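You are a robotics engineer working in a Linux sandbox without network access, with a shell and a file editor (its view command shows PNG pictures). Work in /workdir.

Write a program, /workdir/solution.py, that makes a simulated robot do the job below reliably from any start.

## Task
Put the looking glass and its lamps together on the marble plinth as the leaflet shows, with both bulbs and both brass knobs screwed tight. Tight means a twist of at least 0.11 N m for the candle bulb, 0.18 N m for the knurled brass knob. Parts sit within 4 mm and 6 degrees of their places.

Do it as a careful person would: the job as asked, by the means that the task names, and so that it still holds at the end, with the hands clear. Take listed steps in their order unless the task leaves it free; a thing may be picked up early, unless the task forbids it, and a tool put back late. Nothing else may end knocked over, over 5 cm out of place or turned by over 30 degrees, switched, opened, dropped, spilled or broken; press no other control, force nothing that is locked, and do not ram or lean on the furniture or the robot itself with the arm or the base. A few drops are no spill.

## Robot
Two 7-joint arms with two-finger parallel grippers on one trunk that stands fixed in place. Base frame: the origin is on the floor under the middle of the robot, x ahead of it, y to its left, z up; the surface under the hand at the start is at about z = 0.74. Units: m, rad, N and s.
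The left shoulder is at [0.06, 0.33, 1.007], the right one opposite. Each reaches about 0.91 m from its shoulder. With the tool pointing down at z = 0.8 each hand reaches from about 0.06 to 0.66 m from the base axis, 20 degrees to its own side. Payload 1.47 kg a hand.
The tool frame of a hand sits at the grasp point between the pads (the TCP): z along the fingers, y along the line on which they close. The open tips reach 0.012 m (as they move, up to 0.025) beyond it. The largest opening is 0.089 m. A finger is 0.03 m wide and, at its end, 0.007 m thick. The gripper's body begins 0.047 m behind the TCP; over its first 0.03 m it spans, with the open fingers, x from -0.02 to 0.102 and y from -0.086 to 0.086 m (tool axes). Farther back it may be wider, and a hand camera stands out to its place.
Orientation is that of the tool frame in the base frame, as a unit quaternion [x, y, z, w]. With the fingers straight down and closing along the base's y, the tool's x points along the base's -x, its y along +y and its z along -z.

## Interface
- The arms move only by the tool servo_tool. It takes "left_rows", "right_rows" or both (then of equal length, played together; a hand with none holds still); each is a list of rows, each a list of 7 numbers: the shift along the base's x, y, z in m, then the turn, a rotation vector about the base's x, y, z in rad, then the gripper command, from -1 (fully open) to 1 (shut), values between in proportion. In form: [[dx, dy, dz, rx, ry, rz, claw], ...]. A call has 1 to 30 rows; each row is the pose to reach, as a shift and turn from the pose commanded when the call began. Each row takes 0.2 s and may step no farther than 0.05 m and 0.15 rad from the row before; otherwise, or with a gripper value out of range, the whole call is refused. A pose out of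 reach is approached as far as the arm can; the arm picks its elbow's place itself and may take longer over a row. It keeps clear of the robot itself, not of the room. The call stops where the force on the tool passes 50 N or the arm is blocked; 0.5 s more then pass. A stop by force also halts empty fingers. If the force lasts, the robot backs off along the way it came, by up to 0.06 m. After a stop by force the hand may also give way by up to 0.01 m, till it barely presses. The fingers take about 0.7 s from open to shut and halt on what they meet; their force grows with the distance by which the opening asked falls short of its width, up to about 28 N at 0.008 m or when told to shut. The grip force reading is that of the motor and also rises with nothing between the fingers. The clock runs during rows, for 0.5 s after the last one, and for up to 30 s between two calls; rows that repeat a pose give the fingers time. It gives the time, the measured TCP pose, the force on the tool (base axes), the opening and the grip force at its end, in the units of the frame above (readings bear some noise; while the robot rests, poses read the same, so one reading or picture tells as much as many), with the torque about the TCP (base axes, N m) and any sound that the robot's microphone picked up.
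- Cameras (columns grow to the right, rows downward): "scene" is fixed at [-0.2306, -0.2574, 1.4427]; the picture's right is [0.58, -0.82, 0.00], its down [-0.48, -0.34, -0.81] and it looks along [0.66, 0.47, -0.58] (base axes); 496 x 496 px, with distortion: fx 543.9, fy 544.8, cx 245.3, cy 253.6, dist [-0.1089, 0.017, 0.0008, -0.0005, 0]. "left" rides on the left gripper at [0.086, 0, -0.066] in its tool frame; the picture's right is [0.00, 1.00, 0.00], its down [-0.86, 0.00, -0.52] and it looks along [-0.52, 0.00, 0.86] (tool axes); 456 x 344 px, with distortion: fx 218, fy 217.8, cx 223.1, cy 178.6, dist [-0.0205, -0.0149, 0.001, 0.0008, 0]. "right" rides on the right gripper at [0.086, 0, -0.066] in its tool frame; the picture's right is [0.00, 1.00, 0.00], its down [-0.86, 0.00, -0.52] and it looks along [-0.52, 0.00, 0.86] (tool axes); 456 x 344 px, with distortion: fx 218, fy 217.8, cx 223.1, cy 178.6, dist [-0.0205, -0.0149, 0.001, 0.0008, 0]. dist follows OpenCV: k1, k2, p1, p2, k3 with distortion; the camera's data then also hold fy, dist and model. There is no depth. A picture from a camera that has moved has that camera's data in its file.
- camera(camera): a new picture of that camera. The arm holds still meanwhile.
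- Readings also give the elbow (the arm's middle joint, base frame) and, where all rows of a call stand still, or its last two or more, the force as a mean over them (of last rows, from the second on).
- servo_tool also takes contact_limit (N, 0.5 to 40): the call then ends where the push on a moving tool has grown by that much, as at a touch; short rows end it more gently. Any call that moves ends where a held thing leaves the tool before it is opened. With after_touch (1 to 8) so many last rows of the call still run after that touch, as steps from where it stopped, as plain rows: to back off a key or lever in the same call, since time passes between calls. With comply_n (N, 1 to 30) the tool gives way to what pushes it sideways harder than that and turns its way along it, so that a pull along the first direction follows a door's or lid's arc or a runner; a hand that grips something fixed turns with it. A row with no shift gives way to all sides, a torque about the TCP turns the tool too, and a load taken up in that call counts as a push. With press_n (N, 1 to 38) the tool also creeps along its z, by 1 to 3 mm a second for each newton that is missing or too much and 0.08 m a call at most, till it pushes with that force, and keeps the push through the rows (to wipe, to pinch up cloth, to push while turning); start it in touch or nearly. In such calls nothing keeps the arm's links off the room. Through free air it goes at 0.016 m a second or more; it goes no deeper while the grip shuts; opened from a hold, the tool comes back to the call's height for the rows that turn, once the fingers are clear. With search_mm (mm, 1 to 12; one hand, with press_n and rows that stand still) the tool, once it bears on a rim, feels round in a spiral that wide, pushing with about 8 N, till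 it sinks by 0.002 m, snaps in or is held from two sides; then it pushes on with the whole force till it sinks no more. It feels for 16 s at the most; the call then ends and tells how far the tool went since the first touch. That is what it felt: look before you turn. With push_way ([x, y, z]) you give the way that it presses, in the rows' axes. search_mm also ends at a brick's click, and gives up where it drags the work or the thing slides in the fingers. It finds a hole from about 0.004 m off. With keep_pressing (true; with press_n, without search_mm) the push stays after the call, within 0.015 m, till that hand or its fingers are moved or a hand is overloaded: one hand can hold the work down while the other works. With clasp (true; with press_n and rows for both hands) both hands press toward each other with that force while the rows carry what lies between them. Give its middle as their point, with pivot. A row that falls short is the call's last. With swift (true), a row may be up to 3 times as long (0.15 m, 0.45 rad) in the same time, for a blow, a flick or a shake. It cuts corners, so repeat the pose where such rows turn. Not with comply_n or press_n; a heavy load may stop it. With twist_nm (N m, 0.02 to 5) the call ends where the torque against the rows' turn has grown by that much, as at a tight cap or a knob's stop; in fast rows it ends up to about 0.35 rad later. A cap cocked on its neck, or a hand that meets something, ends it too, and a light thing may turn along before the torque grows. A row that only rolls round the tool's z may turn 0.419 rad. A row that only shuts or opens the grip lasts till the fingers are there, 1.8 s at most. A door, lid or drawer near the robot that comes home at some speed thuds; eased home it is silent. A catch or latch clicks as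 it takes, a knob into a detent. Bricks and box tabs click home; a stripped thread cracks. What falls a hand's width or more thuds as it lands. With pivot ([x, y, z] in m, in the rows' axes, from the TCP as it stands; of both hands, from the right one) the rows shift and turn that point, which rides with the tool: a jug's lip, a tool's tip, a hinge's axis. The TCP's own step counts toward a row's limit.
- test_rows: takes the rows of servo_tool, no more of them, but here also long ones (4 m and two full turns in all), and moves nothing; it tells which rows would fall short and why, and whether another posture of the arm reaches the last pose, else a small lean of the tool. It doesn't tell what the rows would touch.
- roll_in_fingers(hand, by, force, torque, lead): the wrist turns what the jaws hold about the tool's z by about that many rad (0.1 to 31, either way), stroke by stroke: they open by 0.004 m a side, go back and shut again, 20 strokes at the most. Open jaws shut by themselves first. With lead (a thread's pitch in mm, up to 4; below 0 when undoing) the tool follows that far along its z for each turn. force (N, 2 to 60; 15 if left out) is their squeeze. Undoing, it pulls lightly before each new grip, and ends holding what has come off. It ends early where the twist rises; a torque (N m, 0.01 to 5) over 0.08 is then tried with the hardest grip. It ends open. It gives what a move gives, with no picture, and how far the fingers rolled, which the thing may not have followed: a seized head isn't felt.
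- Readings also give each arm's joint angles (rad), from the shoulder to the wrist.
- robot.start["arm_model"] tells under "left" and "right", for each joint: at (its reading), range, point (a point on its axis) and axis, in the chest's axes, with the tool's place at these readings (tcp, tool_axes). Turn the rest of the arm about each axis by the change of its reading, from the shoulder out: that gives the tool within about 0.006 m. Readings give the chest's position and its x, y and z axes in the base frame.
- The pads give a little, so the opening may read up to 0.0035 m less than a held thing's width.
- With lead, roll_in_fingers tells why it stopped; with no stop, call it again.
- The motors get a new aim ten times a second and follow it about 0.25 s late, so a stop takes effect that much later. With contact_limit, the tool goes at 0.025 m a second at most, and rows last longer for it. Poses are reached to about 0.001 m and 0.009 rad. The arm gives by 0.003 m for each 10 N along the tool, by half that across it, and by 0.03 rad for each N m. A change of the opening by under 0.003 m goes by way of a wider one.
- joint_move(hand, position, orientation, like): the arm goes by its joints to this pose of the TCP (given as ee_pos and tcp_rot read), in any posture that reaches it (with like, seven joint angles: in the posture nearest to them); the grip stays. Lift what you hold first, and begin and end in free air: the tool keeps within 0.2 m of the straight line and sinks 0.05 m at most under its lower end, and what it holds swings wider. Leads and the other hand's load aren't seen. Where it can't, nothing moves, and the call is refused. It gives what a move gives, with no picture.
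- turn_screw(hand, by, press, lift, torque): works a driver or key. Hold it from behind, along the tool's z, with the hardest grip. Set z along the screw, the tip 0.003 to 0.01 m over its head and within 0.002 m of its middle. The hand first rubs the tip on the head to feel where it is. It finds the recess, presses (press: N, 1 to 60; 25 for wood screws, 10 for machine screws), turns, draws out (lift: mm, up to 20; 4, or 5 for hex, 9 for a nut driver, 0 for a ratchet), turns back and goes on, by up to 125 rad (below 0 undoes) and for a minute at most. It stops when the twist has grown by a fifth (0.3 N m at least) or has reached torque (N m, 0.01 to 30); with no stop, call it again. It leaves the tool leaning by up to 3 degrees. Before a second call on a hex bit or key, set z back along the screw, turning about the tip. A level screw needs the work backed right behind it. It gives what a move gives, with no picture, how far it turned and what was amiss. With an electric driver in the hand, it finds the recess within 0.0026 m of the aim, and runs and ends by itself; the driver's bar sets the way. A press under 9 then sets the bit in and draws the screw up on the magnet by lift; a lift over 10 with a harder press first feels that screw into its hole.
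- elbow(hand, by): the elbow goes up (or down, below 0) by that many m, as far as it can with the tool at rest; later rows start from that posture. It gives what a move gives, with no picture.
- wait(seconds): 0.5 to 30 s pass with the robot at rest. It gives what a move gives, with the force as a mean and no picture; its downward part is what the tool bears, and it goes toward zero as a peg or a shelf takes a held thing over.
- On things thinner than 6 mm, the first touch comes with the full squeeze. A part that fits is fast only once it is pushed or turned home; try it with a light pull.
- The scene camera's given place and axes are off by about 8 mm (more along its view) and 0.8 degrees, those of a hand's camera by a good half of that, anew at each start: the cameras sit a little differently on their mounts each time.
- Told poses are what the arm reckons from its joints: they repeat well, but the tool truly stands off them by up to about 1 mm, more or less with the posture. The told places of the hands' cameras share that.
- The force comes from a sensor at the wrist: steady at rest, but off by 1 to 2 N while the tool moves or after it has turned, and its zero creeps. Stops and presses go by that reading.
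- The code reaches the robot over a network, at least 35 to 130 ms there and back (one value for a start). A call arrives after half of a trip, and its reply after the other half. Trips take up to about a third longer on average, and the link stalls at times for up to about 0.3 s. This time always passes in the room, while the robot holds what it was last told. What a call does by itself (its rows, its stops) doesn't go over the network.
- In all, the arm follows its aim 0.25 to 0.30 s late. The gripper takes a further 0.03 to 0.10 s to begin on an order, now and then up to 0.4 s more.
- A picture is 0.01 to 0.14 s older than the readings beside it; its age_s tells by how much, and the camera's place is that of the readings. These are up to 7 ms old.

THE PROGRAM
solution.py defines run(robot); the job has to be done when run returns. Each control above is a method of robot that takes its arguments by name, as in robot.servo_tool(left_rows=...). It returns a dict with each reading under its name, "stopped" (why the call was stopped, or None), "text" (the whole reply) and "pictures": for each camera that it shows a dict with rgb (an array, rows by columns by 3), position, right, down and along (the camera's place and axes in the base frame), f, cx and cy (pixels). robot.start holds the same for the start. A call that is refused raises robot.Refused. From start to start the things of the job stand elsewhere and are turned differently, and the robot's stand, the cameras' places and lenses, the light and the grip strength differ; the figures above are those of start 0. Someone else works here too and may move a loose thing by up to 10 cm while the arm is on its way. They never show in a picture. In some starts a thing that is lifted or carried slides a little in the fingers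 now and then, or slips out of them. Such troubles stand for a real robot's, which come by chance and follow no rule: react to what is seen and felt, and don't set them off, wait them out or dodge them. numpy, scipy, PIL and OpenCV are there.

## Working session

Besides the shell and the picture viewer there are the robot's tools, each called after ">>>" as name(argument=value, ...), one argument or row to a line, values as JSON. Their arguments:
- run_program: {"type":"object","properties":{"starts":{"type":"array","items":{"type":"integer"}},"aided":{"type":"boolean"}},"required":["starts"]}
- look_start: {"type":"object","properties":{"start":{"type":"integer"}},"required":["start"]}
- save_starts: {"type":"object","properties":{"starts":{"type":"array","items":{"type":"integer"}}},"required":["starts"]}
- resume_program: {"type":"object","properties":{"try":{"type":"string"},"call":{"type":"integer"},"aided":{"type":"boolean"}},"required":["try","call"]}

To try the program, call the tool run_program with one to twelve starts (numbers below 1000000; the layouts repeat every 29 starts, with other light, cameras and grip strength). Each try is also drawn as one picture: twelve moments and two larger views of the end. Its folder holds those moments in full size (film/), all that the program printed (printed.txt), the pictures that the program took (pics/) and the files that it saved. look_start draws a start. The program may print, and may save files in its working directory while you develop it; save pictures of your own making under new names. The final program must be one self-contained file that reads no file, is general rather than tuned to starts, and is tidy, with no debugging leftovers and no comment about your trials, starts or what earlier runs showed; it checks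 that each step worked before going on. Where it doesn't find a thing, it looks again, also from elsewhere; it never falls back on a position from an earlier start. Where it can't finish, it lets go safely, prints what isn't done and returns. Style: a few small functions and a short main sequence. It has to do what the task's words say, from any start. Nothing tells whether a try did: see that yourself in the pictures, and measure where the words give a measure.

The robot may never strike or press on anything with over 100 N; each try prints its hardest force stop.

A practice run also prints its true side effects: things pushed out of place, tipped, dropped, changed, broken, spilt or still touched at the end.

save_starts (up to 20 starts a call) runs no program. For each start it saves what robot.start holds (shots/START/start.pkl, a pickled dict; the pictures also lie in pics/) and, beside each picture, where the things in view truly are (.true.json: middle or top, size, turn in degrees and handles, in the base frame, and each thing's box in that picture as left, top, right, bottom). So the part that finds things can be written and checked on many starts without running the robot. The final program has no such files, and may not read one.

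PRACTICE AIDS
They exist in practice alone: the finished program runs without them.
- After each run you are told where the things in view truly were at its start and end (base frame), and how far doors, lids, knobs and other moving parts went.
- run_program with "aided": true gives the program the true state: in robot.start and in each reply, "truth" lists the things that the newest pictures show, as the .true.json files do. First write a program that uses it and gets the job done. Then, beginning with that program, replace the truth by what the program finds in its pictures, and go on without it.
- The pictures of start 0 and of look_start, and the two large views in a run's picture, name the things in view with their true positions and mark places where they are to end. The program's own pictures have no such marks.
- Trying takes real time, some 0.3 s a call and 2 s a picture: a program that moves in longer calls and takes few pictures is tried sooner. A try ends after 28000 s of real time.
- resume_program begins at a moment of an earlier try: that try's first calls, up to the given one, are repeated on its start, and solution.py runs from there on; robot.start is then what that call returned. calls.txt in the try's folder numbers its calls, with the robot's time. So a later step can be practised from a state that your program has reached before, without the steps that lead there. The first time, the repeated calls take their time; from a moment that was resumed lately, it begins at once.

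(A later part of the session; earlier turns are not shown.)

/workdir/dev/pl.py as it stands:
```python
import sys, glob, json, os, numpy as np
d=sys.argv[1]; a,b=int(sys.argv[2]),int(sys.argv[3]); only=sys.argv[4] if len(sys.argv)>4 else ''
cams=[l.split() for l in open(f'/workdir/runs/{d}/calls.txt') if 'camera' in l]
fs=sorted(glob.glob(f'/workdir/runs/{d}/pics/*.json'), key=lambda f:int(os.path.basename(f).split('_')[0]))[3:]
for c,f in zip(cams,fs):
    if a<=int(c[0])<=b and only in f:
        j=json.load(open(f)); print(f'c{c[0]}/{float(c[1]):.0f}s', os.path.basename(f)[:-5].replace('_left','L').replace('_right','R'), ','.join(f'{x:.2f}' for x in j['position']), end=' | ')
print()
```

```bash
cd /workdir; cat src/e_bench.py
```

```text
# ---------------------------------------------------------------- the bench

# Where the hands look from, as (x, y, tilt); the first view of each sets its camera's white.
OUTLOOKS = {
    "left": [(0.42, 0.1, 15), (0.55, 0.14, 33), (0.55, 0.32, 33), (0.55, 0.5, 33), (0.44, 0.47, 15), (0.42, 0.3, 15)],
    "right": [(0.42, 0.03, 15), (0.42, -0.15, 15), (0.42, -0.33, 15), (0.6, -0.32, 25), (0.6, -0.16, 25), (0.6, 0, 25)],
}
TABLE_CORNERS = (0.15, -0.5), (0.9, 0.7)


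class Bench:
    """What is known of the table: the parts still loose, those fitted, the felt, and other things as `clutter`."""

    def __init__(self, robot):
        self.arms = self.fitter, self.helper = Arm(robot, "left"), Arm(robot, "right")
        self.wanted = [BULB, BULB, SHADE, SHADE, POST, POST, PANE, RAIL, KNOB, KNOB]
        self.loose, self.fitted, self.steps, self.shunned, self.faults = [], [], [], [], []
        self.arm = self.plinth = self.felt = None
        self.clutter, self.surveys = np.empty((0, 3)), 0

    @property
    def parts(self):
        return self.fitted + self.loose

    def use(self, arm):
        """Parks the other arm."""
        self.arms[arm is self.fitter].park()
        self.arm = arm
        return arm

    def views_of_table(self, arm):
        """Views from the outlooks, which shift a little from one survey to the next."""
        self.use(arm).grip(FULL_OPENING)
        aside, views = 0.03 * np.sin(2 * self.surveys), []
        for x, y, tilt in OUTLOOKS[arm.side]:
            with suppress(Trouble):
                arm.travel(shift(x + aside, y + aside, 1.06) @ turn(z=500 * aside) @ turn(y=-tilt) @ DOWN)
                views.append(arm.look())
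        return views

    def clear_height(self, place, out):
        """How low the hand may move within a distance of a place."""
        things = [(part.cloud, 0.2) for part in self.parts] + [(self.clutter, 0.12)]
        near = np.vstack([points[norm(points[:, :2] - place, axis=1) < out + radius] for points, radius in things])
        return np.clip(near[:, 2].max(initial=0) + 0.035, 0.9, TRAVEL_HEIGHT)

    def views_around(self, arm, place, height=TRAVEL_HEIGHT, out=0.0):
        """Views of a place from four sides: from a height where the arm gets down to it, else from high up."""
        variation, views = 15 * np.sin(2 * max(0, self.surveys - 1)), []
        yaws = heading(place - arm.shoulder[:2]) + variation + np.array([-135, -45, 45, 135])
        for yaw in yaws[::-1] if arm.joints[6] > 0 else yaws:
            x, y = place + out * turn(z=yaw)[:2, 0]
            over = shift(max(x, 0.23), np.clip(y * arm.outward, *arm.lane) * arm.outward) @ turn(z=yaw) @ DOWN
            low, high = (arm.within_reach(shift(z=z) @ over, 0.3) for z in (height, TRAVEL_HEIGHT))
            pose = low if self.clear_height(low[:2, 3], 0) <= height and arm.can_descend(low) else high
            with suppress(Trouble):
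                (arm.hop if views else self.use(arm).travel)(pose)
                arm.grip(FULL_OPENING)
                views.append(arm.look())
        return views

    def close_views(self, arm, place, out):
        return self.views_around(arm, place, self.clear_height(place, out), out)

    def find_plinth(self):
        """Finds the plinth by its two brass discs, and gives the views that show it."""
        for self.surveys in range(3):
            views, mount = self.views_of_table(self.fitter), self.fitter.mount
            for place, yaw in itertools.islice(blobs(*votes(views, self.steps, *TABLE_CORNERS), SOCKETS), 2):
                around = self.views_around(self.fitter, place)
                guess = shift(*place, MARBLE) @ turn(z=(yaw + 90) % 180 - 90)
                self.plinth = calibrate(views + around, fit(around, PLINTH, guess, SLIDE, (16, 12, 12, 10)))
                if likeness(around, PLINTH, self.plinth) > 0.55:
                    return views + around
                self.fitter.mount = mount
        raise Trouble("the plinth was not found")

    def explore(self):
        """Finds the plinth and the parts, and calibrates both cameras on the plinth."""
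        for arm in self.arms:
            arm.unfold()
        left = self.find_plinth()
        aside, *ends = apply(self.plinth, np.array([[-0.03, -0.12, 0], [0, -0.1, 0], [0, 0.1, 0]]))[:, :2]
        right = self.views_of_table(self.helper) + self.views_around(self.helper, aside)
        calibrate(right, self.plinth)
        self.fitted = [Part(PLINTH, self.plinth)]
        self.steps = [(faces_of(apply(self.plinth, box(38, 163, 9000))), MARBLE - FELT)]
        self.fitter.lane = self.fitter.lane[0], self.plinth[1, 3] + 0.39
        self.fitter.corner = self.plinth[:3, 3] + [-0.53, 0.32, 0.574]
        self.survey(left + right)
        close = [view for end in ends for view in self.close_views(self.fitter, end, 0)]
        self.plinth = calibrate(left + close, self.plinth)

    def survey(self, views=None):
        """Looks over the whole table."""
        self.surveys += 1
        views = views or self.views_of_table(self.helper) + self.views_of_table(self.fitter)
        grid, seen = votes(views, self.steps, *TABLE_CORNERS)
        if self.felt is None:
            self.felt = find_felt(grid, seen)
            self.steps.append((self.felt, FELT - TABLE))
            filled = np.cumprod(share(seen, WHITE | CREAM | PINK | TAN | BRASS | WOOD) > 0.9, axis=2)
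            filled = ndimage.binary_opening(filled, np.ones((3, 3, 1)))[::2, ::2]
            self.clutter = grid[::2, ::2][filled & ~ndimage.binary_erosion(filled, border_value=1)]
        self.notice(views, grid, seen, self.loose)

    def scan(self, place):
        """Looks closely around a place."""
        arm = min(self.arms, key=lambda a: norm(place - a.shoulder[:2]) - 0.1 * (a is self.fitter))
        views = self.close_views(arm, place, 0.05)
        if len(views) > 1:
            expected = [part for part in self.loose if norm(part.place - place) < 0.12]
            self.notice(views, *votes(views, self.steps, place - 0.22, place + 0.22), expected, place)
        return views

    def lacks(self, kind):
        return sum(part.kind is kind for part in self.loose) < self.wanted.count(kind)

    def notice(self, views, grid, seen, expected, place=None):
        """Replaces the parts expected by those that the views show, near a place if one is given."""
        self.loose, kinds = [part for part in self.loose if part not in expected], dict.fromkeys(self.wanted)
        for sought, guesses in (kinds, expected), (filter(self.lacks, kinds), []):
            found = find_parts(views, self.steps, grid, seen, sought, guesses, self.parts)
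            found = self.loose + [p for p in found if place is None or norm(p.place - place) < 0.16]
            found.sort(key=lambda p: -p.score)
            self.loose = [p for kind in kinds for p in [p for p in found if p.kind is kind][:self.wanted.count(kind)]]
        known = np.vstack([part.cloud for part in self.parts if part.kind is not PANE])
        self.clutter = self.clutter[KDTree(known[:, :2]).query(self.clutter[:, :2])[0] > 0.02]

    def locate(self, kind, near):
        """A loose part of this kind, near a place if possible, with fresh views of it."""
        nooks = self.plinth[:2, 3] + np.mgrid[-0.17:0.2:0.28, -0.55:0.5:0.2].reshape(2, -1).T
        for search in [self.survey] * 2 + [partial(self.scan, nook) for nook in nooks] + [self.survey]:
            if self.lacks(kind):
                search()
            for part in sorted((p for p in self.loose if p.kind is kind), key=lambda p: norm(p.place - near))[:1]:
                views = self.scan(part.place)
                for found in self.loose:
                    if found.kind is kind and norm(found.place - part.place) < 0.025:
                        return found, views
        raise Trouble(f"no {kind.name} was found")

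    def exposure(self, places):
        """How far places lie within the strip along the table's edge from which a toppling part may fall off."""
        return np.maximum(self.plinth[0, 3] - 0.11 - places[..., 0], 0)

    def free_spots(self, footprints, kind):
        """Places on the felt, each with a cost, where the left hand has room to take such a part from above."""
        places = np.mgrid[0.25:0.8:0.01, -0.2:0.7:0.01, FELT:1].reshape(3, -1).T
        from_plinth = norm(np.maximum(abs(apply(inv(self.plinth), places)) - [0, 0.15, 1], 0), axis=1)
        reach = norm((places - self.fitter.shoulder)[:, :2], axis=1)
        in_reach = (0.34 - kind.hold / 3 < reach) & (reach < 0.66)
        places = places[(distance(self.felt, places) < -0.042) & (from_plinth > 0.135) & in_reach]
        room = footprints.query(places[:, :2])[0]
        costs = np.where(room > 0.04, 3 * np.exp((0.04 - room) / 0.02) + 25 * self.exposure(places), np.inf)
        while np.isfinite(costs).any():
            spot = places[costs.argmin()]
            yield costs.min(), spot
            costs[norm(places - spot, axis=1) < 0.045] = np.inf

    def carry(self, arm, pose):
        """Takes the part held over everything else to a pose."""
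        hang = norm(arm.load.cloud, axis=1).max() if arm.load.kind is not RAIL else 0
        top = max(part.cloud[:, 2].max() for part in self.parts)
        arm.travel(pose @ inv(arm.load.pose), max(TRAVEL_HEIGHT, top + 0.03 + hang))


# ---------------------------------------------------------------- planning

SLACK = 0.006       # the least by which the fingers open wider than a part
# How far off its middle a part may be taken, if it is long or if it is narrower than the fingers.
OFF_CENTRE = {POST: (0, -0.03, 0.03, -0.06, 0.06), RAIL: (0, -0.03, 0.03, -0.06, 0.06), KNOB: (0, -0.007, 0.007)}


@dataclass
class Move:
    """A part goes from a pose to a target, which if final is its place, while the tool goes from grasp to release."""
    cost: float             # but for the crowding at the release
    pose: np.ndarray
    target: np.ndarray
    final: bool
    grasp: np.ndarray
    release: np.ndarray


class Room:
    """The room that is left by some parts, the clutter and the arms' pedestals."""

    def __init__(self, bench, parts):
        pedestals = [arm.shoulder + lathe(*[(z, 75) for z in range(-260, 100, 25)]) for arm in bench.arms]
        self.solids, self.clutter = np.vstack(pedestals + [part.cloud for part in parts]), bench.clutter
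        self.obstacles = KDTree(np.r_[self.solids, self.clutter])
        self.footprints = KDTree(self.obstacles.data[:, :2])
        self.fitter, self.shunned, self.reached = bench.fitter, bench.shunned, {}

    def reaches(self, tool, arm):
        key = arm.side, (tool.round(5) + 0).tobytes()
        if key not in self.reached:
            self.reached[key] = arm.reaches(tool, self.obstacles)
        return self.reached[key]

    def has_place(self, kind, pose):
        return self.footprints.query(apply(pose, kind.cloud[::9])[:, :2])[0].min() > 0.02

    def is_handy(self, kind, pose):
        """Whether the left hand could take a part near this pose from above, leaning toward its top if it lies."""
        slant = turn(z=heading(pose[:, 2])) @ turn(y=30) if 45 < lean(pose) < 135 else shift(z=kind.hold)
        places = apply(pose, kind.middle)[:2] + box(12, 12, 0)[::2, :2]
        return all(self.reaches(shift(*place, FELT) @ slant @ DOWN, self.fitter) for place in places)

    def crowding(self, tool, opening):
        """A cost that grows as a hand at this pose comes near the solids, the clutter or a pose tried before."""
        def clearance(points):
            local = apply(inv(tool), points)
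            near = (abs(local - [0.02, 0, -0.13]) < [0.14, 0.14, 0.21]).all(1)
            return hand(opening).distance(local[near]).min(initial=0.06)
        tried = sum(np.exp(-norm((tool - pose) * [3, 3, 3, 30]) ** 2) for pose in self.shunned)
        return 10 * np.exp(-clearance(self.solids) / 0.006) + 3 * np.exp(-clearance(self.clutter) / 0.02) + 3 * tried

    def release_cost(self, kind, way):
        """How cramped the hand is as it lets go and, on a free spot, as it backs off."""
        if not way.final and not self.has_place(kind, way.target):
            return np.inf
        backs = [0] if way.final else [0, 0.02, 0.04]
        return sum(self.crowding(way.release @ shift(z=-back), kind.gape) for back in backs)


def tool_at(steps, kind, pads):
    """The tool's pose for the middle of its pads, raised where the fingers would touch the floor."""
    tool = pads @ DOWN @ shift(z=-0.012)
    lowest = apply(tool, hand(kind.width).points)[:, 2].min()
    return shift(z=max(0, floor_under(steps, pads[:3, 3]) + 0.002 - lowest)) @ tool


def top_grasps(steps, kind, pose, rise):
    yaws, offsets = range(0, 360, 90 if kind is POST else kind.symmetry), OFF_CENTRE.get(kind, [0])
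    for yaw, tilt, along in itertools.product(yaws, (0, -12, 12, -25, 25), [0] if kind is POST else offsets):
        turned = (shift(*pose[:3, 3]) if kind in ROUND else pose) @ turn(z=yaw)
        tool = tool_at(steps, kind, turned @ shift(along, 0, kind.hold - 0.012 + rise) @ turn(y=tilt))
        yield abs(tilt) / 25 + 15 * abs(along) + rise, pose if kind is POST else turned, tool


def side_grasps(steps, kind, pose):
    yaws, slope = (range(0, 360, 30), 180) if lean(pose) > 160 else ([heading(pose[:, 2])], lean(pose))
    lengthwise = turn(y=slope if slope < 180 else 90)[:3, 2]
    for yaw, tilt, side, along in itertools.product(yaws, range(-30, 31, 15), (0, 180), OFF_CENTRE.get(kind, [0])):
        waist = shift(*apply(pose, np.array([0, 0, kind.waist]))) @ turn(z=yaw)
        tool = tool_at(steps, kind, waist @ shift(*lengthwise * along) @ turn(y=tilt) @ turn(z=side))
        yield 0.1 + 15 * abs(along), waist @ turn(y=slope) @ shift(z=-kind.waist), tool


def grasps(steps, part):
    """Yields ways to take a part, as (cost, its pose, the tool's pose). Only those of no cost do for fitting it."""
    kind = part.kind
    upturned = part.pose @ shift(z=2 * kind.middle[2]) @ DOWN
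    for pose in [part.pose, upturned] if kind in (SHADE, RAIL) else [part.pose]:
        if lean(pose) < (40 if kind is RAIL else 12):
            yield from top_grasps(steps, kind, pose, 0.008 if part.hemmed else 0)
        elif kind.waist:
            yield from side_grasps(steps, kind, pose)


def set_downs(kind, pose, offset, spots):
    """Yields (cost, pose) for setting a part down: upright, or nearer to it where the hand cannot lean so far."""
    body = np.vstack(hand(kind.gape).pieces[2:])
    for tilt in [] if kind is PANE else [0] if lean(pose) < 40 else [0, 72, 92, 180] if kind is KNOB else [0, 90]:
        rest = shift(z=-apply(turn(y=tilt), kind.points)[:, 2].min()) @ turn(y=tilt)
        rest = shift(*-apply(rest, kind.middle)[:2]) @ rest
        if apply(rest @ offset, body)[:, 2].min() > 0.008:
            slant = lean(rest @ offset @ DOWN)
            for way, (cost, spot) in itertools.product([turn(z=yaw) @ rest for yaw in range(0, 360, 15)], spots):
                yield cost + tilt / 18 + (slant / 60) ** 2, shift(*spot) @ way


def options(bench, room, part, goal):
    """Yields moves for a part: to the goal, if there is one, and to free spots."""
    kind, spots = part.kind, list(bench.free_spots(room.footprints, part.kind))
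    for effort, pose, grasp in grasps(bench.steps, part):
        offset, pick = inv(pose) @ grasp, effort + room.crowding(grasp, kind.width + SLACK)
        for cost, target in set_downs(kind, pose, offset, spots):
            tool = target @ offset
            yield Move(pick + 4 + cost + 8 * max(0, 0.3 - apply(tool, WRIST)[0]), pose, target, False, grasp, tool)
        for yaw in range(0, 360, kind.symmetry) if effort == 0 and goal is not None else []:
            tool = goal @ turn(z=yaw) @ offset
            yield Move(pick - 0.1 * tool[0, 0], pose, goal @ turn(z=yaw), True, grasp, tool)


def plan(bench, room, part, goal):
    """The least cramped move, to the goal or else to a free spot, with the arm that can make it."""
    kind, best, limit = part.kind, None, 40
    for way in sorted(options(bench, room, part, goal), key=lambda option: option.cost):
        for arm in bench.arms[:1] if way.final else bench.arms:
            if way.cost < limit - 0.2 and room.reaches(way.grasp, arm):
                total = way.cost + room.release_cost(kind, way)
                if total < limit and (way.final or room.is_handy(kind, way.target)) and room.reaches(way.release, arm):
                    best, limit = (arm, way), total
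    if best is None:
        raise HemmedIn(f"there is no way to take the {kind.name}")
    return best


def strokes(room, part):
    """Yields (cost, the tool's pose, its stroke) for drawing a lying part sideways off whatever it lies against.

    On a rail that lies on edge the fingertips bear ahead of the middle, so that it tips over.
    """
    axis, leads = part.pose[:3, 0 if part.kind is RAIL else 2], [0.015] if part.on_edge else [-0.008, 0, 0.008]
    if abs(axis[2]) < 0.6 and (part.on_edge or not room.has_place(part.kind, part.pose)):
        crest = shift(*apply(part.pose, part.kind.middle)) @ shift(z=part.kind.width / 2)
        for side, lead, yaw in itertools.product((-90, 90), leads, (0, 180)):
            top = crest @ turn(z=heading(axis) + side)
            tool, stroke = top @ shift(lead) @ turn(z=yaw) @ DOWN @ shift(z=-0.025), 0.04 * top[:3, 0]
            space = room.footprints.query((part.cloud + stroke)[:, :2])[0].mean()
            yield room.crowding(tool, 0) + 200 * (lead - space), tool, stroke


def pick_cost(bench, room, part):
    """How hard it is to get at a part in such a way that it can be set down."""
    ways = [(effort + room.crowding(tool, part.kind.gape), tool) for effort, pose, tool in grasps(bench.steps, part)
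            if any(set_downs(part.kind, pose, inv(pose) @ tool, [(0, ())]))]
    ways.sort(key=lambda way: way[0])
    return next((cost for cost, tool in ways if any(room.reaches(tool, arm) for arm in bench.arms)), 99)
```

```bash
cd /workdir && cat src/f_task.py; cat runs/040_start224/printed.txt | cut -c1-300 | head -30
```

```text
# ---------------------------------------------------------------- handling

def approach(bench, room, arm, part, way, views):
    """Lowers the open hand round a part, looking on the way. Gives the part's pose, or None if the plan won't do."""
    kind, pose, grasp = part.kind, way.pose, way.grasp
    bench.use(arm).glide(*arm.climb(arm.aim, TRAVEL_HEIGHT))
    arm.grip(kind.gape if room.crowding(grasp, kind.gape) < 6 else kind.width + SLACK)
    arm.travel(shift(z=0.06) @ grasp)
    for last in (False, True):
        views.append(arm.look())
        part.pose = best_part(views, bench.steps, kind, part.place, heading(part.pose[:, 0]), [part.pose]).pose
        if likeness(views[-1:], kind, part.pose) < 0.2:
            raise Trouble(f"the {kind.name} is not where it was seen")
        face_groove(views, part)
        changes = [(max(norm(gap(grasp, tool) * [25, 25, 25, 1, 1, 1]), norm(gap(pose, seen))), seen, tool)
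                   for _, seen, tool in grasps(bench.steps, part)]
        change, pose, grasp = min(changes, key=lambda c: c[0], default=(1, None, None))
        if change > 0.3:
            return None
        if not last:
            arm.glide(shift(z=0.055) @ grasp)
        if arm.glide(grasp, step=0.005, touch=6) and norm(gap(arm.pose, grasp)[:3]) > 0.004:
            if part.hemmed:
                raise HemmedIn(f"the hand met something on its way to the {kind.name}")
            part.hemmed = True
            return None
    return pose


def lift_off(bench, room, arm, part):
    """Lifts the part held a little and, where there is room, takes it in from the table's edge."""
    ways = [shift(x, 0, 0.02 + x / 3) for x in np.arange(0, max(bench.exposure(part.place) - 0.02, 0.01), 0.02)]
    free = itertools.takewhile(lambda way: room.has_place(part.kind, way @ part.pose)
                               and room.crowding(way @ arm.aim, part.kind.width) < 2, ways[1:])
    arm.glide(*[way @ arm.aim for way in (ways[0], *free)])


def take(bench, part, views, goal):
    """Takes a part; gives the arm, where the part is to go, and whether that is the goal."""
    room = Room(bench, [other for other in bench.parts if other is not part])
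    face_groove(views, part)
    for _ in range(3):
        arm, way = plan(bench, room, part, goal)
        bench.shunned.append(way.grasp)
        pose = approach(bench, room, arm, part, way, views)
        if pose is not None:
            held, gape = inv(arm.pose) @ pose, arm.opening
            arm.grip(0)
            if abs(arm.opening - part.kind.width) > 0.004:
                arm.grip(gape)
                raise Trouble(f"the fingers missed the {part.kind.name}")
            arm.load, part.pose = Part(part.kind, held), pose
            bench.loose.remove(part)
            bench.shunned[-1] = way.release
            lift_off(bench, room, arm, part)
            return arm, way.target, way.final
    raise Trouble(f"it is not clear how to take the {part.kind.name}")


def draw_out(bench, part):
    """Draws a lying part a little into the open, with the shut fingers resting lightly on its top."""
    room = Room(bench, [other for other in bench.parts if other is not part])
    ways = itertools.product(sorted(strokes(room, part), key=lambda way: way[0])[:6], bench.arms)
    for (_, tool, stroke), arm in ways:
        if room.reaches(tool, arm):
            bench.use(arm).glide(*arm.climb(arm.aim, TRAVEL_HEIGHT))
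            arm.grip(0)
            arm.travel(shift(z=0.02) @ tool)
            if arm.glide(shift(z=-0.008) @ tool, step=0.001, touch=2):
                pressing = shift(z=-0.0015) @ arm.aim
                arm.glide(pressing, shift(*stroke) @ pressing, step=0.0015, touch=15)
            arm.glide(shift(z=0.02) @ arm.aim, step=0.002)
            return


def lower(arm, pose, start, end=-0.004, touch=3):
    """Lowers the part held to a height over a pose, then slowly to another, till it bears; gives its height."""
    if not arm.bring(shift(z=start) @ pose, step=0.004, touch=touch + 2):
        arm.bring(shift(z=end) @ pose, step=0.001 if start - end < 0.045 else 0.0025, touch=touch)
    return (arm.pose @ arm.load.pose)[2, 3] - pose[2, 3]


def set_down(bench, arm, pose):
    bench.carry(arm, shift(z=0.04) @ pose)
    lower(arm, pose, 0.008, -0.01, touch=2.5)
    bench.loose.append(Part(arm.load.kind, arm.pose @ arm.load.pose))
    arm.let_go()
    arm.glide(arm.aim @ shift(z=-0.04), step=0.01)


def unload(arm):
    """Lowers whatever the hand still holds till it bears, and lets it go."""
    if arm.load:
        arm.glide(shift(z=TABLE - arm.aim[2, 3]) @ arm.aim, step=0.003, touch=4)
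        arm.let_go()


def put_back(bench, pose):
    """Sets the part held, if any, down where it was taken or, failing that, right below the hand."""
    if bench.arm.load:
        with suppress(Trouble):
            set_down(bench, bench.arm, pose)
    with suppress(Trouble):
        unload(bench.arm)


# ---------------------------------------------------------------- fitting

# For each kind, the heights over its place at which it enters and under which it is in, and how many nudges to try.
ENTRY = {BULB: (0.022, 0.011, 28), SHADE: (0.020, 0.003, 16), POST: (0.030, 0.004, 2),
         PANE: (0.160, 0.030, 16), RAIL: (0.032, 0.012, 16), KNOB: (0.016, 0.0085, 16)}
NUDGES = [turn(z=a) @ shift(r) @ turn(z=-a) for r, angles in (
    (0.0016, (0, 180, 60, 240, 120, 300)), (0.0032, range(0, 360, 36)), (0.006, range(0, 360, 30))) for a in angles]
# Thread pitch in mm, the turn from start to seat in rad, and the twist that counts as tight in N m.
THREADS = {BULB: (2.8, 18.5, 0.11), KNOB: (1.0, 41, 0.18)}


def tip_in(arm, goal):
    """Brings a post's foot into its mortise by one corner first, then straightens it; gives the height reached."""
    def leaning(along, height, angle):
        return goal @ turn(z=45) @ shift(along, 0, MARBLE - goal[2, 3] + height) @ turn(y=angle) @ turn(z=-45)
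    arm.bring(leaning(-0.003, (arm.aim @ arm.load.pose)[2, 3] - MARBLE, 8), step=0.008)
    lower(arm, leaning(-0.003, 0, 8), 0.008, touch=2)
    height = (arm.aim @ arm.load.pose)[2, 3] - MARBLE
    arm.bring(leaning(0.004, height, 8), step=0.001)
    arm.bring(*[leaning(0.004, height - 0.003 * k / 8, 8 - k) for k in range(1, 9)])
    arm.bring(leaning(0, height - 0.003, 0))
    return lower(arm, goal, MARBLE - goal[2, 3] + height - 0.003, touch=6)


def insert(bench, arm, goal):
    """Lowers the part held into its place; while it bears too high, feels round the spot where it sank deepest."""
    kind = arm.load.kind
    start, seated, tries = ENTRY[kind]
    bench.carry(arm, shift(z=max(start, 0.07) + 0.025) @ goal)
    spots, lowest = [goal], np.inf
    while spots:
        spot = spots.pop(0)
        height = tip_in(arm, spot) if kind is POST else lower(arm, spot, start)
        if height < seated:
            return
        if height < lowest - 0.0015:
            spots, lowest = [spot @ nudge for nudge in NUDGES[:tries]], height
        arm.bring(shift(z=height + (0.03 if kind is POST else 0.007)) @ spot, step=0.004)
        start = height + 0.005
    raise Trouble(f"the {kind.name} does not go into its place")


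def centre_grip(arm, goal):
    """Where a bulb rests in its socket but sits askew in the fingers, grips it anew from two sides."""
    askew = gap(arm.aim @ arm.load.pose, goal)[:2]
    if norm(askew) > 0.002:
        tool = shift(*askew) @ arm.aim
        for yaw in 0, np.copysign(90, arm.joints[6]):
            arm.grip(BULB.width + 0.005)
            arm.glide(tool @ turn(z=yaw))
            arm.grip(0)


def number_after(words, text):
    found = re.search(words + r" (-?\d+\.?\d*)", text)
    return float(found[1]) if found else 0


def screw_in(arm):
    """Turns the part held until it is tight and lets it go; tells whether it got tight at the end of its thread."""
    kind, arm.load, turned = arm.load.kind, None, 0
    pitch, angle, tight = THREADS[kind]
    asked = 2 * tight
    for _ in range(6):
        stopped = arm.call("roll_in_fingers", hand=arm.side, by=28, force=15, torque=asked, lead=pitch) or ""
        arm.aim, arm.claw = arm.pose, 1 - 2 * arm.opening / FULL_OPENING
        turned += number_after("fingers rolled:", arm.reply["text"])
        torque = asked if "torque asked for" in stopped else number_after("at about", stopped)
        if torque > 1.2 * tight or turned > 2 * angle:
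            break
    arm.grip(kind.gape)
    return torque > tight and turned > 0.7 * angle


def shows(views, kind, goal):
    """Whether the views show a part in its place."""
    pose = fit(views, kind, goal, [0, 1])
    return likeness(views, kind, pose) > 0.15 and norm(gap(goal, pose)) < 0.01


def confirm(bench, arm, kind, goal):
    """Lifts the open hand off a part and looks whether that is in its place; in doubt, from all sides."""
    views = [arm.look()]
    arm.glide(shift(z=0.05) @ arm.aim, step=0.01)
    if not shows(views + [arm.look()], kind, goal) and not shows(bench.close_views(arm, goal[:2, 3], 0.05), kind, goal):
        raise Trouble(f"the {kind.name} is not in its place")


def fit_part(bench, arm, goal):
    """Puts the part held in its place for good."""
    kind = arm.load.kind
    insert(bench, arm, goal)
    if kind is BULB:
        centre_grip(arm, goal)
    tight = screw_in(arm) if kind in THREADS else arm.let_go()
    confirm(bench, arm, kind, goal)
    if kind in THREADS and not tight:
        bench.faults.append(f"a {kind.name} did not get tight")
    bench.fitted.append(Part(kind, goal))
    bench.wanted.remove(kind)


def move(bench, kind, goal, near):
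    """Fits a part of this kind at the goal; with no goal, sets the one near a place down on a free spot."""
    bench.shunned = []
    for attempt in range(14):
        part, views = bench.locate(kind, near)
        try:
            arm, target, final = take(bench, part, views, goal)
            (fit_part if final else set_down)(bench, arm, target)
            if final or goal is None:
                return
            near = target[:2, 3]
        except Trouble as trouble:
            print(f"Trying again: {trouble}.")
            put_back(bench, part.pose)
            if bench.arm.load:
                raise
            if isinstance(trouble, HemmedIn):
                with suppress(Trouble):
                    draw_out(bench, part)
            if bench.lacks(kind):
                bench.scan(bench.arm.pose[:2, 3])
            elif attempt % 3 == 2:
                bench.survey()
    raise Trouble(f"the {kind.name} could not be fitted")


def clear_the_way(bench, coming):
    """Moves off those parts that the hand could hardly get at once the coming one is fitted."""
    bare, built = Room(bench, bench.fitted[:1]), Room(bench, bench.fitted + [coming])
    for part in [p for p in bench.loose if p.kind not in (coming.kind, PANE)]:
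        if pick_cost(bench, built, part) > pick_cost(bench, bare, part) + 1.5:
            with suppress(Trouble):
                move(bench, part.kind, None, part.place)


def square_frame(bench):
    """Squeezes the rail at its place, since tightening a knob twists the frame."""
    arm, rail = bench.fitter, next(part for part in bench.fitted if part.kind is RAIL)
    grasp = rail.pose @ shift(z=RAIL.hold) @ DOWN
    arm.travel(shift(z=0.04) @ grasp)
    arm.glide(grasp, step=0.004, touch=5)
    for opening in 0, RAIL.width + SLACK, RAIL.gape:
        arm.grip(opening)
    confirm(bench, arm, RAIL, rail.pose)


# Each part in the leaflet's order, with its place along the plinth and the height of its foot over the marble.
STEPS = [(BULB, -0.134, 0.013), (BULB, 0.134, 0.013), (SHADE, -0.134, 0.003), (SHADE, 0.134, 0.003),
         (POST, -0.074, -0.022), (POST, 0.074, -0.022), (PANE, 0, 0), (RAIL, 0, 0.152),
         (KNOB, -0.074, 0.168), (KNOB, 0.074, 0.168)]


def assemble(bench):
    bench.explore()
    for kind, along, height in STEPS:
        goal = bench.plinth @ shift(0, along, height) @ turn(z=90 - 90 * np.sign(along))
        clear_the_way(bench, Part(kind, goal))
        move(bench, kind, goal, goal[:2, 3])
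        if kind is KNOB:
            square_frame(bench)


def withdraw(bench):
    """Lets go of what is still held and takes both hands clear."""
    for arm, step in itertools.product(bench.arms, (unload, Arm.park)):
        with suppress(Trouble):
            step(arm)


def run(robot):
    bench = Bench(robot)
    try:
        assemble(bench)
    except Exception as error:
        bench.faults += [str(error)] + [f"a {kind.name} is not fitted" for kind in bench.wanted]
    withdraw(bench)
    print(f"Not done: {'; '.join(bench.faults)}." if bench.faults else "The looking glass is put together.")
Trying again: a pose is out of reach.
Trying again: a pose is out of reach.
Not done: a pose is out of reach; a bulb is not fitted; a shade is not fitted; a shade is not fitted; a post is not fitted; a post is not fitted; a pane is not fitted; a rail is not fitted; a knob is not fitted; a knob is not fitted.
```

View /workdir/runs/040_start224/film.png

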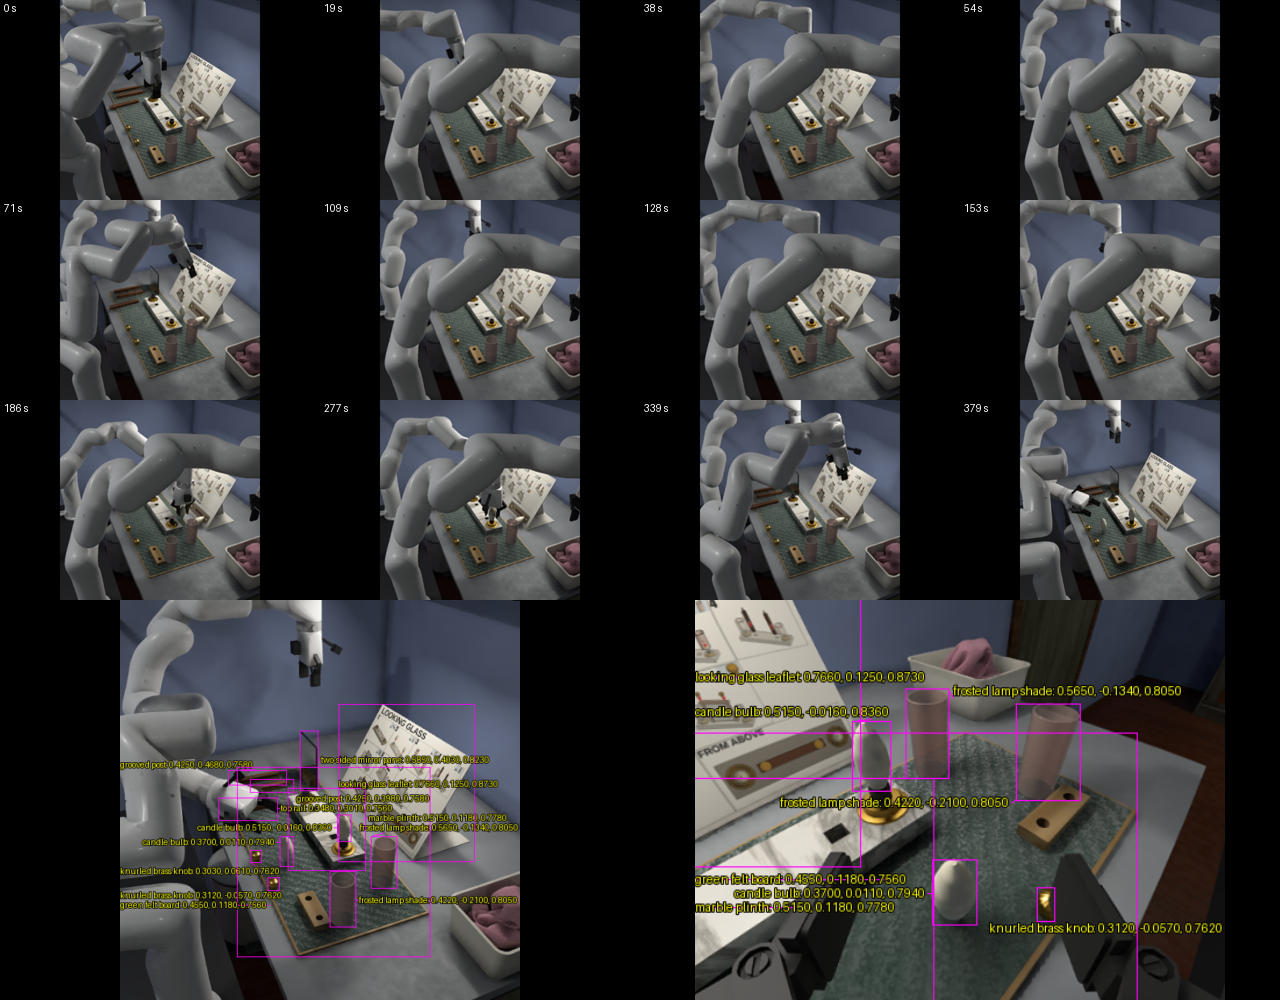

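```bash
cd /workdir && ls dev | tr '\n' ' '; cat dev/build.sh; cat dev/ksim.py | head -150
```

```text
build.sh bulbs.py col.py collect.py ed.py edge.py exp_common.py fmax.py fz.py held.py hooks.py ksim.py lay.py lg.sh lib0.py lib1.py lows.py meas.py mont.py off.py pl.py probe.py ps.py rw.sh solution_032.py solution_036.py solution_040.py src_022 src_023 src_024 src_025 src_026 src_030 src_031 src_032 src_036 src_038 src_040 summ.sh survey_main.py t1.py t10.py t11.py t12.py t13.py t14.py t15.py t2.py t3.py t4.py t5.py t6.py t7.py t8.py t9.py th.py tk.py tk2.py tk3.py tk5.py tmap.py topple.py tp.py tplan.py tplan2.py treg.py tsim.py tub.py tub2.py tub3.py vis0.py wedge.py x.py x0.npy cd /workdir; cat src/*.py > solution.py; [ "$1" = final ] || cat dev/hooks.py >> solution.py; [ -n "$2" ] && cat $2 >> solution.py; python -m py_compile solution.py; wc -l solution.py
# kinematic simulation of the whole job with mocked vision; reports clearances
import off,tsim,tk3,io,contextlib,traceback
from off import *
from tk import servo
PAR=np.array([-0.4723, 0.3237, 0.0747, 0.0642, 0.0631, 0.0364])
class Fake:
    class Refused(Exception): pass
    def __init__(s,st): s.st=st; s.start=pickle.load(open(f'/workdir/shots/{st}/start.pkl','rb')); s.R={k:v for k,v in s.start.items() if k!='pictures'}; s.worst={}; s.calls=0; s.out=[]
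    def note(s,key,v,q):
        if v<s.worst.get(key,(9,))[0]: s.worst[key]=v,'/'.join(f.name for f in traceback.extract_stack() if f.filename=='src' and f.name not in('run','call','travel','move','take','close_views'))+':'+s.kind,q[:6].round(2)
    def put(s,h,q):
        arm=s.b.arms[h=='right']; T,_,pv=arm.forward(q); s.R[h+'_ee_pos']=T[:3,3]; s.R[h+'_tcp_rot']=Rotation.from_matrix(T[:3,:3]).as_quat(); s.R[h+'_joint angles']=q
        if h=='left':
            c=tk3.clr(tk3.frame(q,s.st)[None],PAR)[0]
            if s.calls>2 or c<s.c0-0.002: s.note('rail',c,q); s.note('rail'+sys._getframe(1).f_code.co_name[0],c,q)
            s.note('wall',tk3.BOARD[s.st%29][1]+.63-max(pv[5][1]+.13,apply(T,hand(.089).points)[:,1].max()),q)
        s.note('limit',min((q-arm.limits[:,0]).min(),(arm.limits[:,1]-q).min())+.06,q); return T
    def reply(s): s.calls+=1; return dict(s.R,stopped=None)
    def wait(s,**k): return s.reply()
    def servo_tool(s,left_rows=None,right_rows=None,**k):
        h='left' if left_rows else 'right'; arm=s.b.arms[h=='right']; q=np.array(s.R[h+'_joint angles']); T=arm.forward(q)[0]; rows=left_rows or right_rows; last=np.zeros(6)
        for i,r in enumerate(rows):
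            if i<len(rows)-1 and norm(r[:6]-last)<0.02: continue
            last=np.array(r[:6]); g=moved(T,last); q2=servo(arm,q,g); s.note('jerk',1-abs(q2-q).max(),q); q=q2; s.note('miss',-norm(gap(s.put(h,q),g)),q)
            if sys._getframe(3).f_code.co_name in('travel','approach') and 'contact_limit' not in k:
                O=np.vstack([p.cloud for p in s.b.loose+s.b.fitted]); O=apply(inv(g),O[O[:,2]>g[2,3]-.1]); s.note('graze',off.hand(round(arm.opening,3)).distance(O[norm(O,axis=1)<.3]).min(initial=1),q)
        s.R[h+'_gripper_width']=s.width if rows[-1][6]==1 else (1-rows[-1][6])/2*FULL_OPENING; return s.reply()
    def joint_move(s,hand,position,orientation,like):
        q=np.array(s.R[hand+'_joint angles']); arm=s.b.arms[hand=='right']; O=np.vstack([p.cloud for p in s.b.loose+s.b.fitted]+[s.b.clutter]); tree=KDTree(O[O[:,2]>.8])
        P=np.r_[off.hand(.06).points,arm.load.cloud[::5] if arm.load else np.zeros((0,3))]
        for t in np.linspace(0,1,int(abs(like-q).max()/.12)+2)[1:]:
            T=s.put(hand,q+(like-q)*t); s.note('things',tree.query(apply(T,P))[0].min(),q)
        return s.reply()
def sim(st,seed=None):
    F=Fake(st); b=F.b=tsim.bench_of(st%29); b.arms=b.fitter,b.helper=Arm(F,'left'),Arm(F,'right'); F.kind=''; F.c0=tk3.clr(tk3.frame(b.fitter.joints,st)[None],PAR)[0]; rng=np.random.default_rng(seed)
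    if seed is not None:
        for p in b.loose:
            for _ in range(20*(rng.random()<.4 and p.kind is not PANE)):
                P=moved(p.pose,[*turn(z=rng.uniform(0,360))[:2,0]*rng.uniform(.04,.1),0,0,0,0]); P=shift(*p.place)@turn(z=rng.uniform(-25,25))@shift(*-p.place)@P; c=apply(P,p.kind.cloud)
                if KDTree(np.vstack([o.cloud for o in b.loose+b.fitted if o is not p]+[b.clutter])[:,:2]).query(c[:,:2])[0].min()>.02 and distance(b.felt,c).max()<0.01: p.pose=P; break
    def explore():
        [a.unfold() for a in b.arms]
        b.views_of_table(b.fitter); b.views_around(b.fitter,b.plinth[:2,3]); aside,*ends=apply(b.plinth,np.array([[-0.03,-0.12,0],[0,-0.1,0],[0,0.1,0]]))[:,:2]
        b.views_of_table(b.helper); b.views_around(b.helper,aside); b.fitter.lane=-0.22,b.plinth[1,3]+.39; b.fitter.corner=b.plinth[:3,3]+[-.53,.32,.574]; [b.close_views(b.fitter,e,0) for e in ends]
    if seed is not None: b.free_spots=lambda *a:[(c+rng.uniform(0,2),p) for c,p in Bench.free_spots(b,*a)]
    b.explore=explore; b.notice=lambda *a:None
    def plan_(bench,room,part,goal):
        F.width,F.kind=part.kind.width,part.kind.name; r=plan(bench,room,part,None if seed is not None and part.kind is not PANE and rng.random()<.4 else goal); c=room.crowding(r[1].grasp,part.kind.width+SLACK)
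        F.out.append(('c' if goal is None else '')+part.kind.name[:2]+r[0].side[0].upper()+('t' if lean(part.pose)<12 and lean(r[1].grasp@DOWN)>5 else '')+(f'({c:.0f})' if c>2.5 else '')+'.'*r[1].final); return r
    def screw(arm): arm.let_go(); return True
    def lower_(arm,pose,start,*a,**k): arm.bring(pose); return 0
    vars(off).update(votes=lambda *a:(),Bench=lambda r:b,plan=plan_,best_part=lambda *a:Part(a[2],a[5][0]),likeness=lambda *a:1,fit=lambda v,k,p,*a:p,face_groove=lambda *a:None,screw_in=screw,lower=lower_); Arm.look=lambda s:None
    with contextlib.redirect_stdout(io.StringIO()) as o: off.run(F)
    LIM=dict(rail=-1,rails=.022,railj=.022,wall=.02,limit=0.0,jerk=.45,miss=-.002,things=.012,graze=.005)
    print(st,f'calls {F.calls} rail {F.worst.get("rail",[0])[0]*1000:.0f}',*[x for x in F.out if (seed is None or '(' in x) and (len(x)!=4 or x[-1]!='.')],*[l for l in o.getvalue().split('\n') if l and 'together' not in l][:3])
    for k,(v,w,q) in F.worst.items():
        if v<LIM[k]: print(f'    {k} {v:.3f} {w} {q}')
    sys.stdout.flush()
if __name__=='__main__':
    for st in eval(sys.argv[1]): sim(st,int(sys.argv[2])+st if len(sys.argv)>2 else None)
```

```bash
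cd /workdir && sed -n 118,152p runs/040_start224/calls.txt | tr '\n' ';'; python3 dev/pl.py 040_start224 120 181; cat src/a_base.py
```

```text
118 182.9 s servo_tool;119 185.7 s servo_tool;120 186.8 s wait;121 186.8 s camera;122 188.2 s servo_tool;123 189.2 s servo_tool;124 190.0 s servo_tool;125 192.4 s servo_tool;126 194.8 s joint_move;127 196.3 s servo_tool;128 200.7 s servo_tool;129 204.5 s servo_tool;130 276.9 s roll_in_fingers;131 278.3 s servo_tool;132 279.3 s wait;133 279.4 s camera;134 281.0 s servo_tool;135 282.0 s wait;136 282.1 s camera;137 292.0 s servo_tool;138 293.6 s joint_move;139 294.8 s servo_tool;140 296.0 s wait;141 296.1 s camera;142 298.7 s joint_move;143 299.8 s wait;144 299.8 s camera;145 302.4 s joint_move;146 303.5 s wait;147 303.5 s camera;148 306.2 s joint_move;149 307.2 s wait;150 307.3 s camera;151 320.9 s joint_move;152 322.5 s servo_tool;c121/187s 144L 0.60,0.12,0.88 | c133/279s 158L 0.45,-0.08,0.92 | c136/282s 161L 0.45,-0.08,0.97 | c141/296s 167L 0.51,-0.05,1.12 | c144/300s 170L 0.61,-0.11,1.12 | c147/304s 173L 0.71,0.05,1.12 | c150/307s 176L 0.61,0.11,1.12 | c156/328s 183R 0.75,-0.04,0.91 | c163/342s 191R 0.72,-0.04,0.93 | c167/347s 195R 0.73,-0.04,0.87 | 
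"""Puts the looking glass and its lamps together on the marble plinth, in the leaflet's order.

The hand cameras find the parts by colour and outline. A part that lies down, or that the left hand
cannot take from above, is first stood on a free spot; the left hand then fits it by feel.
Poses are 4x4 matrices in the base frame. A part's frame is at its foot, with z along its axis.
"""
import itertools
import re
from contextlib import suppress
from dataclasses import dataclass
from functools import cache, cached_property, partial

import cv2
import numpy as np
from scipy import ndimage
from scipy.spatial import ConvexHull, KDTree
from scipy.spatial.transform import Rotation


class Trouble(Exception):
    """A step did not work."""


class Refusal(Trouble):
    """The robot refused a call and did not move."""


class HemmedIn(Trouble):
    """The fingers cannot get round a part."""


# ---------------------------------------------------------------- poses

def shift(x=0.0, y=0.0, z=0.0):
    pose = np.eye(4)
    pose[:3, 3] = x, y, z
    return pose


def twist(step):
    """The pose for a shift and a rotation vector."""
    pose = shift(*step[:3])
    pose[:3, :3] = cv2.Rodrigues(np.array(step[3:], float))[0]
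    return pose


def turn(x=0.0, y=0.0, z=0.0):
    return twist(np.r_[0, 0, 0, np.radians([x, y, z])])


def gap(start, end):
    """The shift and rotation vector from one pose to another."""
    return np.r_[end[:3, 3] - start[:3, 3], Rotation.from_matrix(end[:3, :3] @ start[:3, :3].T).as_rotvec()]


def moved(pose, step):
    return shift(*pose[:3, 3]) @ twist(step) @ shift(*-pose[:3, 3]) @ pose


def apply(pose, points):
    return points @ pose[:3, :3].T + pose[:3, 3]


def heading(vector):
    return np.degrees(np.arctan2(vector[1], vector[0]))


def lean(pose):
    return np.degrees(np.arccos(np.clip(pose[2, 2], -1, 1)))


inv, norm = np.linalg.inv, np.linalg.norm
DOWN = turn(x=180)


# ---------------------------------------------------------------- shapes

def box(x, y, z):
    """The corners of a box; each span is a half width or a (low, high) pair, in mm."""
    return np.array(list(itertools.product(*[(-s, s) if np.isscalar(s) else s for s in (x, y, z)]))) / 1000


def lathe(*rings, y=0):
    """Points on a round body, from (height, radius) pairs in mm."""
    angles = np.radians(np.arange(0, 360, 12))
    return np.array([(r * np.cos(a), y + r * np.sin(a), h) for h, r in rings for a in angles]) / 1000


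def distance(faces, points):
    """How far points are, at least, from a convex body; below 0 inside it."""
    return (points @ faces[:, :3].T + faces[:, 3]).max(-1)


def faces_of(piece):
    return np.unique(ConvexHull(np.r_[piece, piece - [0, 0, 1e-4]]).equations.round(5), axis=0)


GREEN, GREY, WHITE, CREAM, PINK, TAN, BRASS, WOOD, RUST = (1 << i for i in range(9))
TABLE, FELT, MARBLE = 0.740, 0.748, 0.778


@dataclass(eq=False)
class Kind:
    """The shape and looks of a kind of thing, and how it is held."""
    name: str
    colours: list       # of each piece; 0 where only its edges tell
    pieces: list        # convex, the main one first
    width: float = 0    # between the fingers
    hold: float = 0     # height of the TCP over the foot when it is held from above
    waist: float = 0    # height of the pads when it is held from the side
    symmetry: int = 15  # a turn about its axis, in degrees, that leaves it the same

    @property
    def gape(self):
        return self.width + 0.018

    @property
    def points(self):
        return np.vstack(self.pieces)

    @cached_property
    def faces(self):
        return [faces_of(piece) for piece in self.pieces]

    def distance(self, points):
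        return np.min([distance(faces, points) for faces in self.faces], 0)

    @cached_property
    def cloud(self):
        """Points all over its surface."""
        spans = [np.linspace(a, b, int((b - a) / 0.007) + 2) for a, b in zip(self.points.min(0), self.points.max(0))]
        points = np.array(list(itertools.product(*spans)))
        return np.r_[points[abs(self.distance(points) + 0.002) < 0.003], self.points[::3]]

    @property
    def main_pieces(self):
        """Those that have the main colour."""
        return self.pieces[:self.colours.count(self.colours[0])]

    @cached_property
    def middle(self):
        points = np.vstack(self.main_pieces)
        return (points.min(0) + points.max(0)) / 2


PLINTH = Kind("plinth", [WHITE] + [0, 0, 0] * 2, [box(45, 170, 0)] + [piece for s in (1, -1) for piece in (
    box(10.4, (74 * s - 10.4, 74 * s + 10.4), 0), lathe((0, 31), (3, 31), y=134 * s),
    lathe((10, 11.8), (30, 11.8), y=134 * s))])
SOCKETS = Kind("sockets", [BRASS, BRASS], [lathe((38, 31), (46, 31), y=y) for y in (134, -134)])
BULB = Kind("bulb", [CREAM | WHITE, 0], [
    lathe((18.5, 7.8), (25, 11.1), (35, 14.7), (45, 16.9), (52, 17.3), (62, 16.6), (68, 15.3), (75, 12.9),
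          (85, 8.3), (92, 2.4)),
    lathe((0, 3.5), (3, 6.3), (18.5, 6.7))], 0.035, 0.063, 0.052)
SHADE = Kind("shade", [PINK], [lathe((0, 27), (115, 27))], 0.054, 0.105, 0.065)
POST = Kind("post", [WOOD, BRASS | TAN], [box(10, 10, (0, 174)), lathe((174, 3), (200, 3))], 0.020, 0.168, 0.090, 360)
PANE = Kind("pane", [0, 0], [box(69, 3.2, (150, 150)), box(69, 3, (0, 150))], 0.006, 0.140, 0, 180)
STAND = Kind("stand", [TAN | BRASS], [box(45, 18, (0, 24))])
RAIL = Kind("rail", [WOOD], [box(90, 12, (0, 16))], 0.024, 0.027, 0, 180)
KNOB = Kind("knob", [BRASS, BRASS], [lathe((12, 10), (14.5, 13), (23, 13), (27.5, 7), (29.3, 1)),
                                     lathe((0, 8.2), (12, 8.2))], 0.026, 0.035, 0.020)
ROUND = BULB, SHADE, KNOB
```

```bash
cd /workdir && cat > dev/x.py <<'EOF'

def run(robot):
    import pickle
    pickle.dump({k: v for k, v in robot.start.items() if k != 'pictures'}, open('state.pkl', 'wb'))
    print(robot.start['text'][:1500])
EOF
cat src/*.py dev/x.py > solution.py; (OMP_NUM_THREADS=1 python3 dev/ksim.py "[21]" > /tmp/k21.txt 2>&1 &) 
```

```text
(no output)
```

>>> resume_program(
  try="040_start224",
  call=181,
)

```text
start 224: the program ran to its end; ended at 379 s after 0 calls; force stops 0; side effects: none; picture: runs/041_start224/film.png
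truly, at the start (base frame, m): frosted lamp shade middle [0.422, -0.21, 0.805], turned -68.0 degrees; grooved post middle [0.425, 0.468, 0.758], turned -90.0 degrees; frosted lamp shade middle [0.565, -0.134, 0.805], turned 81.0 degrees; grooved post middle [0.425, 0.398, 0.758], turned -90.0 degrees; two-sided mirror pane middle [0.585, 0.403, 0.823], turned -90.0 degrees; top rail middle [0.348, 0.301, 0.756], turned -176.0 degrees; candle bulb middle [0.603, 0.037, 0.794], turned -103.0 degrees; knurled brass knob middle [0.312, -0.057, 0.762], turned -31.0 degrees; candle bulb middle [0.657, -0.031, 0.766], turned -152.0 degrees; knurled brass knob middle [0.303, 0.061, 0.762], turned -161.0 degrees; marble plinth middle [0.515, 0.118, 0.778], turned -90.0 degrees; green felt board middle [0.455, 0.118, 0.756], turned -90.0 degrees; looking glass leaflet middle [0.764, 0.125, 0.873], turned -87.0 degrees
truly, at the end (base frame, m): frosted lamp shade middle [0.422, -0.21, 0.805], turned -68.0 degrees; grooved post middle [0.425, 0.468, 0.758], turned -90.0 degrees; frosted lamp shade middle [0.565, -0.134, 0.805], turned 81.0 degrees; grooved post middle [0.425, 0.398, 0.758], turned -90.0 degrees; two-sided mirror pane middle [0.585, 0.403, 0.823], turned -90.0 degrees; top rail middle [0.348, 0.301, 0.756], turned -176.0 degrees; candle bulb middle [0.515, -0.016, 0.836], turned 168.0 degrees; knurled brass knob middle [0.312, -0.057, 0.762], turned -31.0 degrees; candle bulb middle [0.37, 0.011, 0.794], turned 157.0 degrees; knurled brass knob middle [0.303, 0.061, 0.762], turned -161.0 degrees; green felt board middle [0.455, 0.118, 0.756], turned -90.0 degrees; marble plinth middle [0.515, 0.118, 0.778], turned -90.0 degrees; looking glass leaflet middle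 [0.766, 0.125, 0.873], turned -87.0 degrees
t: 379.4
left_ee_pos: [0.6201, 0.48, 1.0706]
left_tcp_rot: [1.0, 0.0, -0.002, -0.001]
left_force: [0.0, 0.0, -0.3]
left_mean force: [-0.02, -0.23, -0.15]
left_moment: [0.02, 0.0, 0.0]
left_gripper_width: 0.0884
left_finger_force: 0.1
left_joint angles: [-0.295, 0.384, 0.047, 1.243, -0.019, 1.518, -0.251]
left_elbow: [0.2118, 0.3739, 1.259]
right_ee_pos: [0.3348, 0.0454, 0.8883]
right_tcp_rot: [0.722, -0.301, 0.576, 0.239]
right_force: [-0.2, 0.2, -0.1]
right_mean force: [-0.12, 0.2, -0.09]
right_moment: [-0.02, -0.02, 0.01]
right_gripper_width: 0.0884
right_finger_force: 0.0
right_joint angles: [1.365, 0.674, 0.049, 1.723, -0.969, 1.813, 2.555]
right_elbow: [0.1031, -0.1111, 1.2029]
right joints allow a turn about the tool's z of: [0.524, -1.222]
chest position: [0.0001, -0.0, 1.007]
chest axes: [[1.0, 0.0, 0.0], [0.0, 1.0, 0.0], [0.0, 0.0, 1.0]]
```

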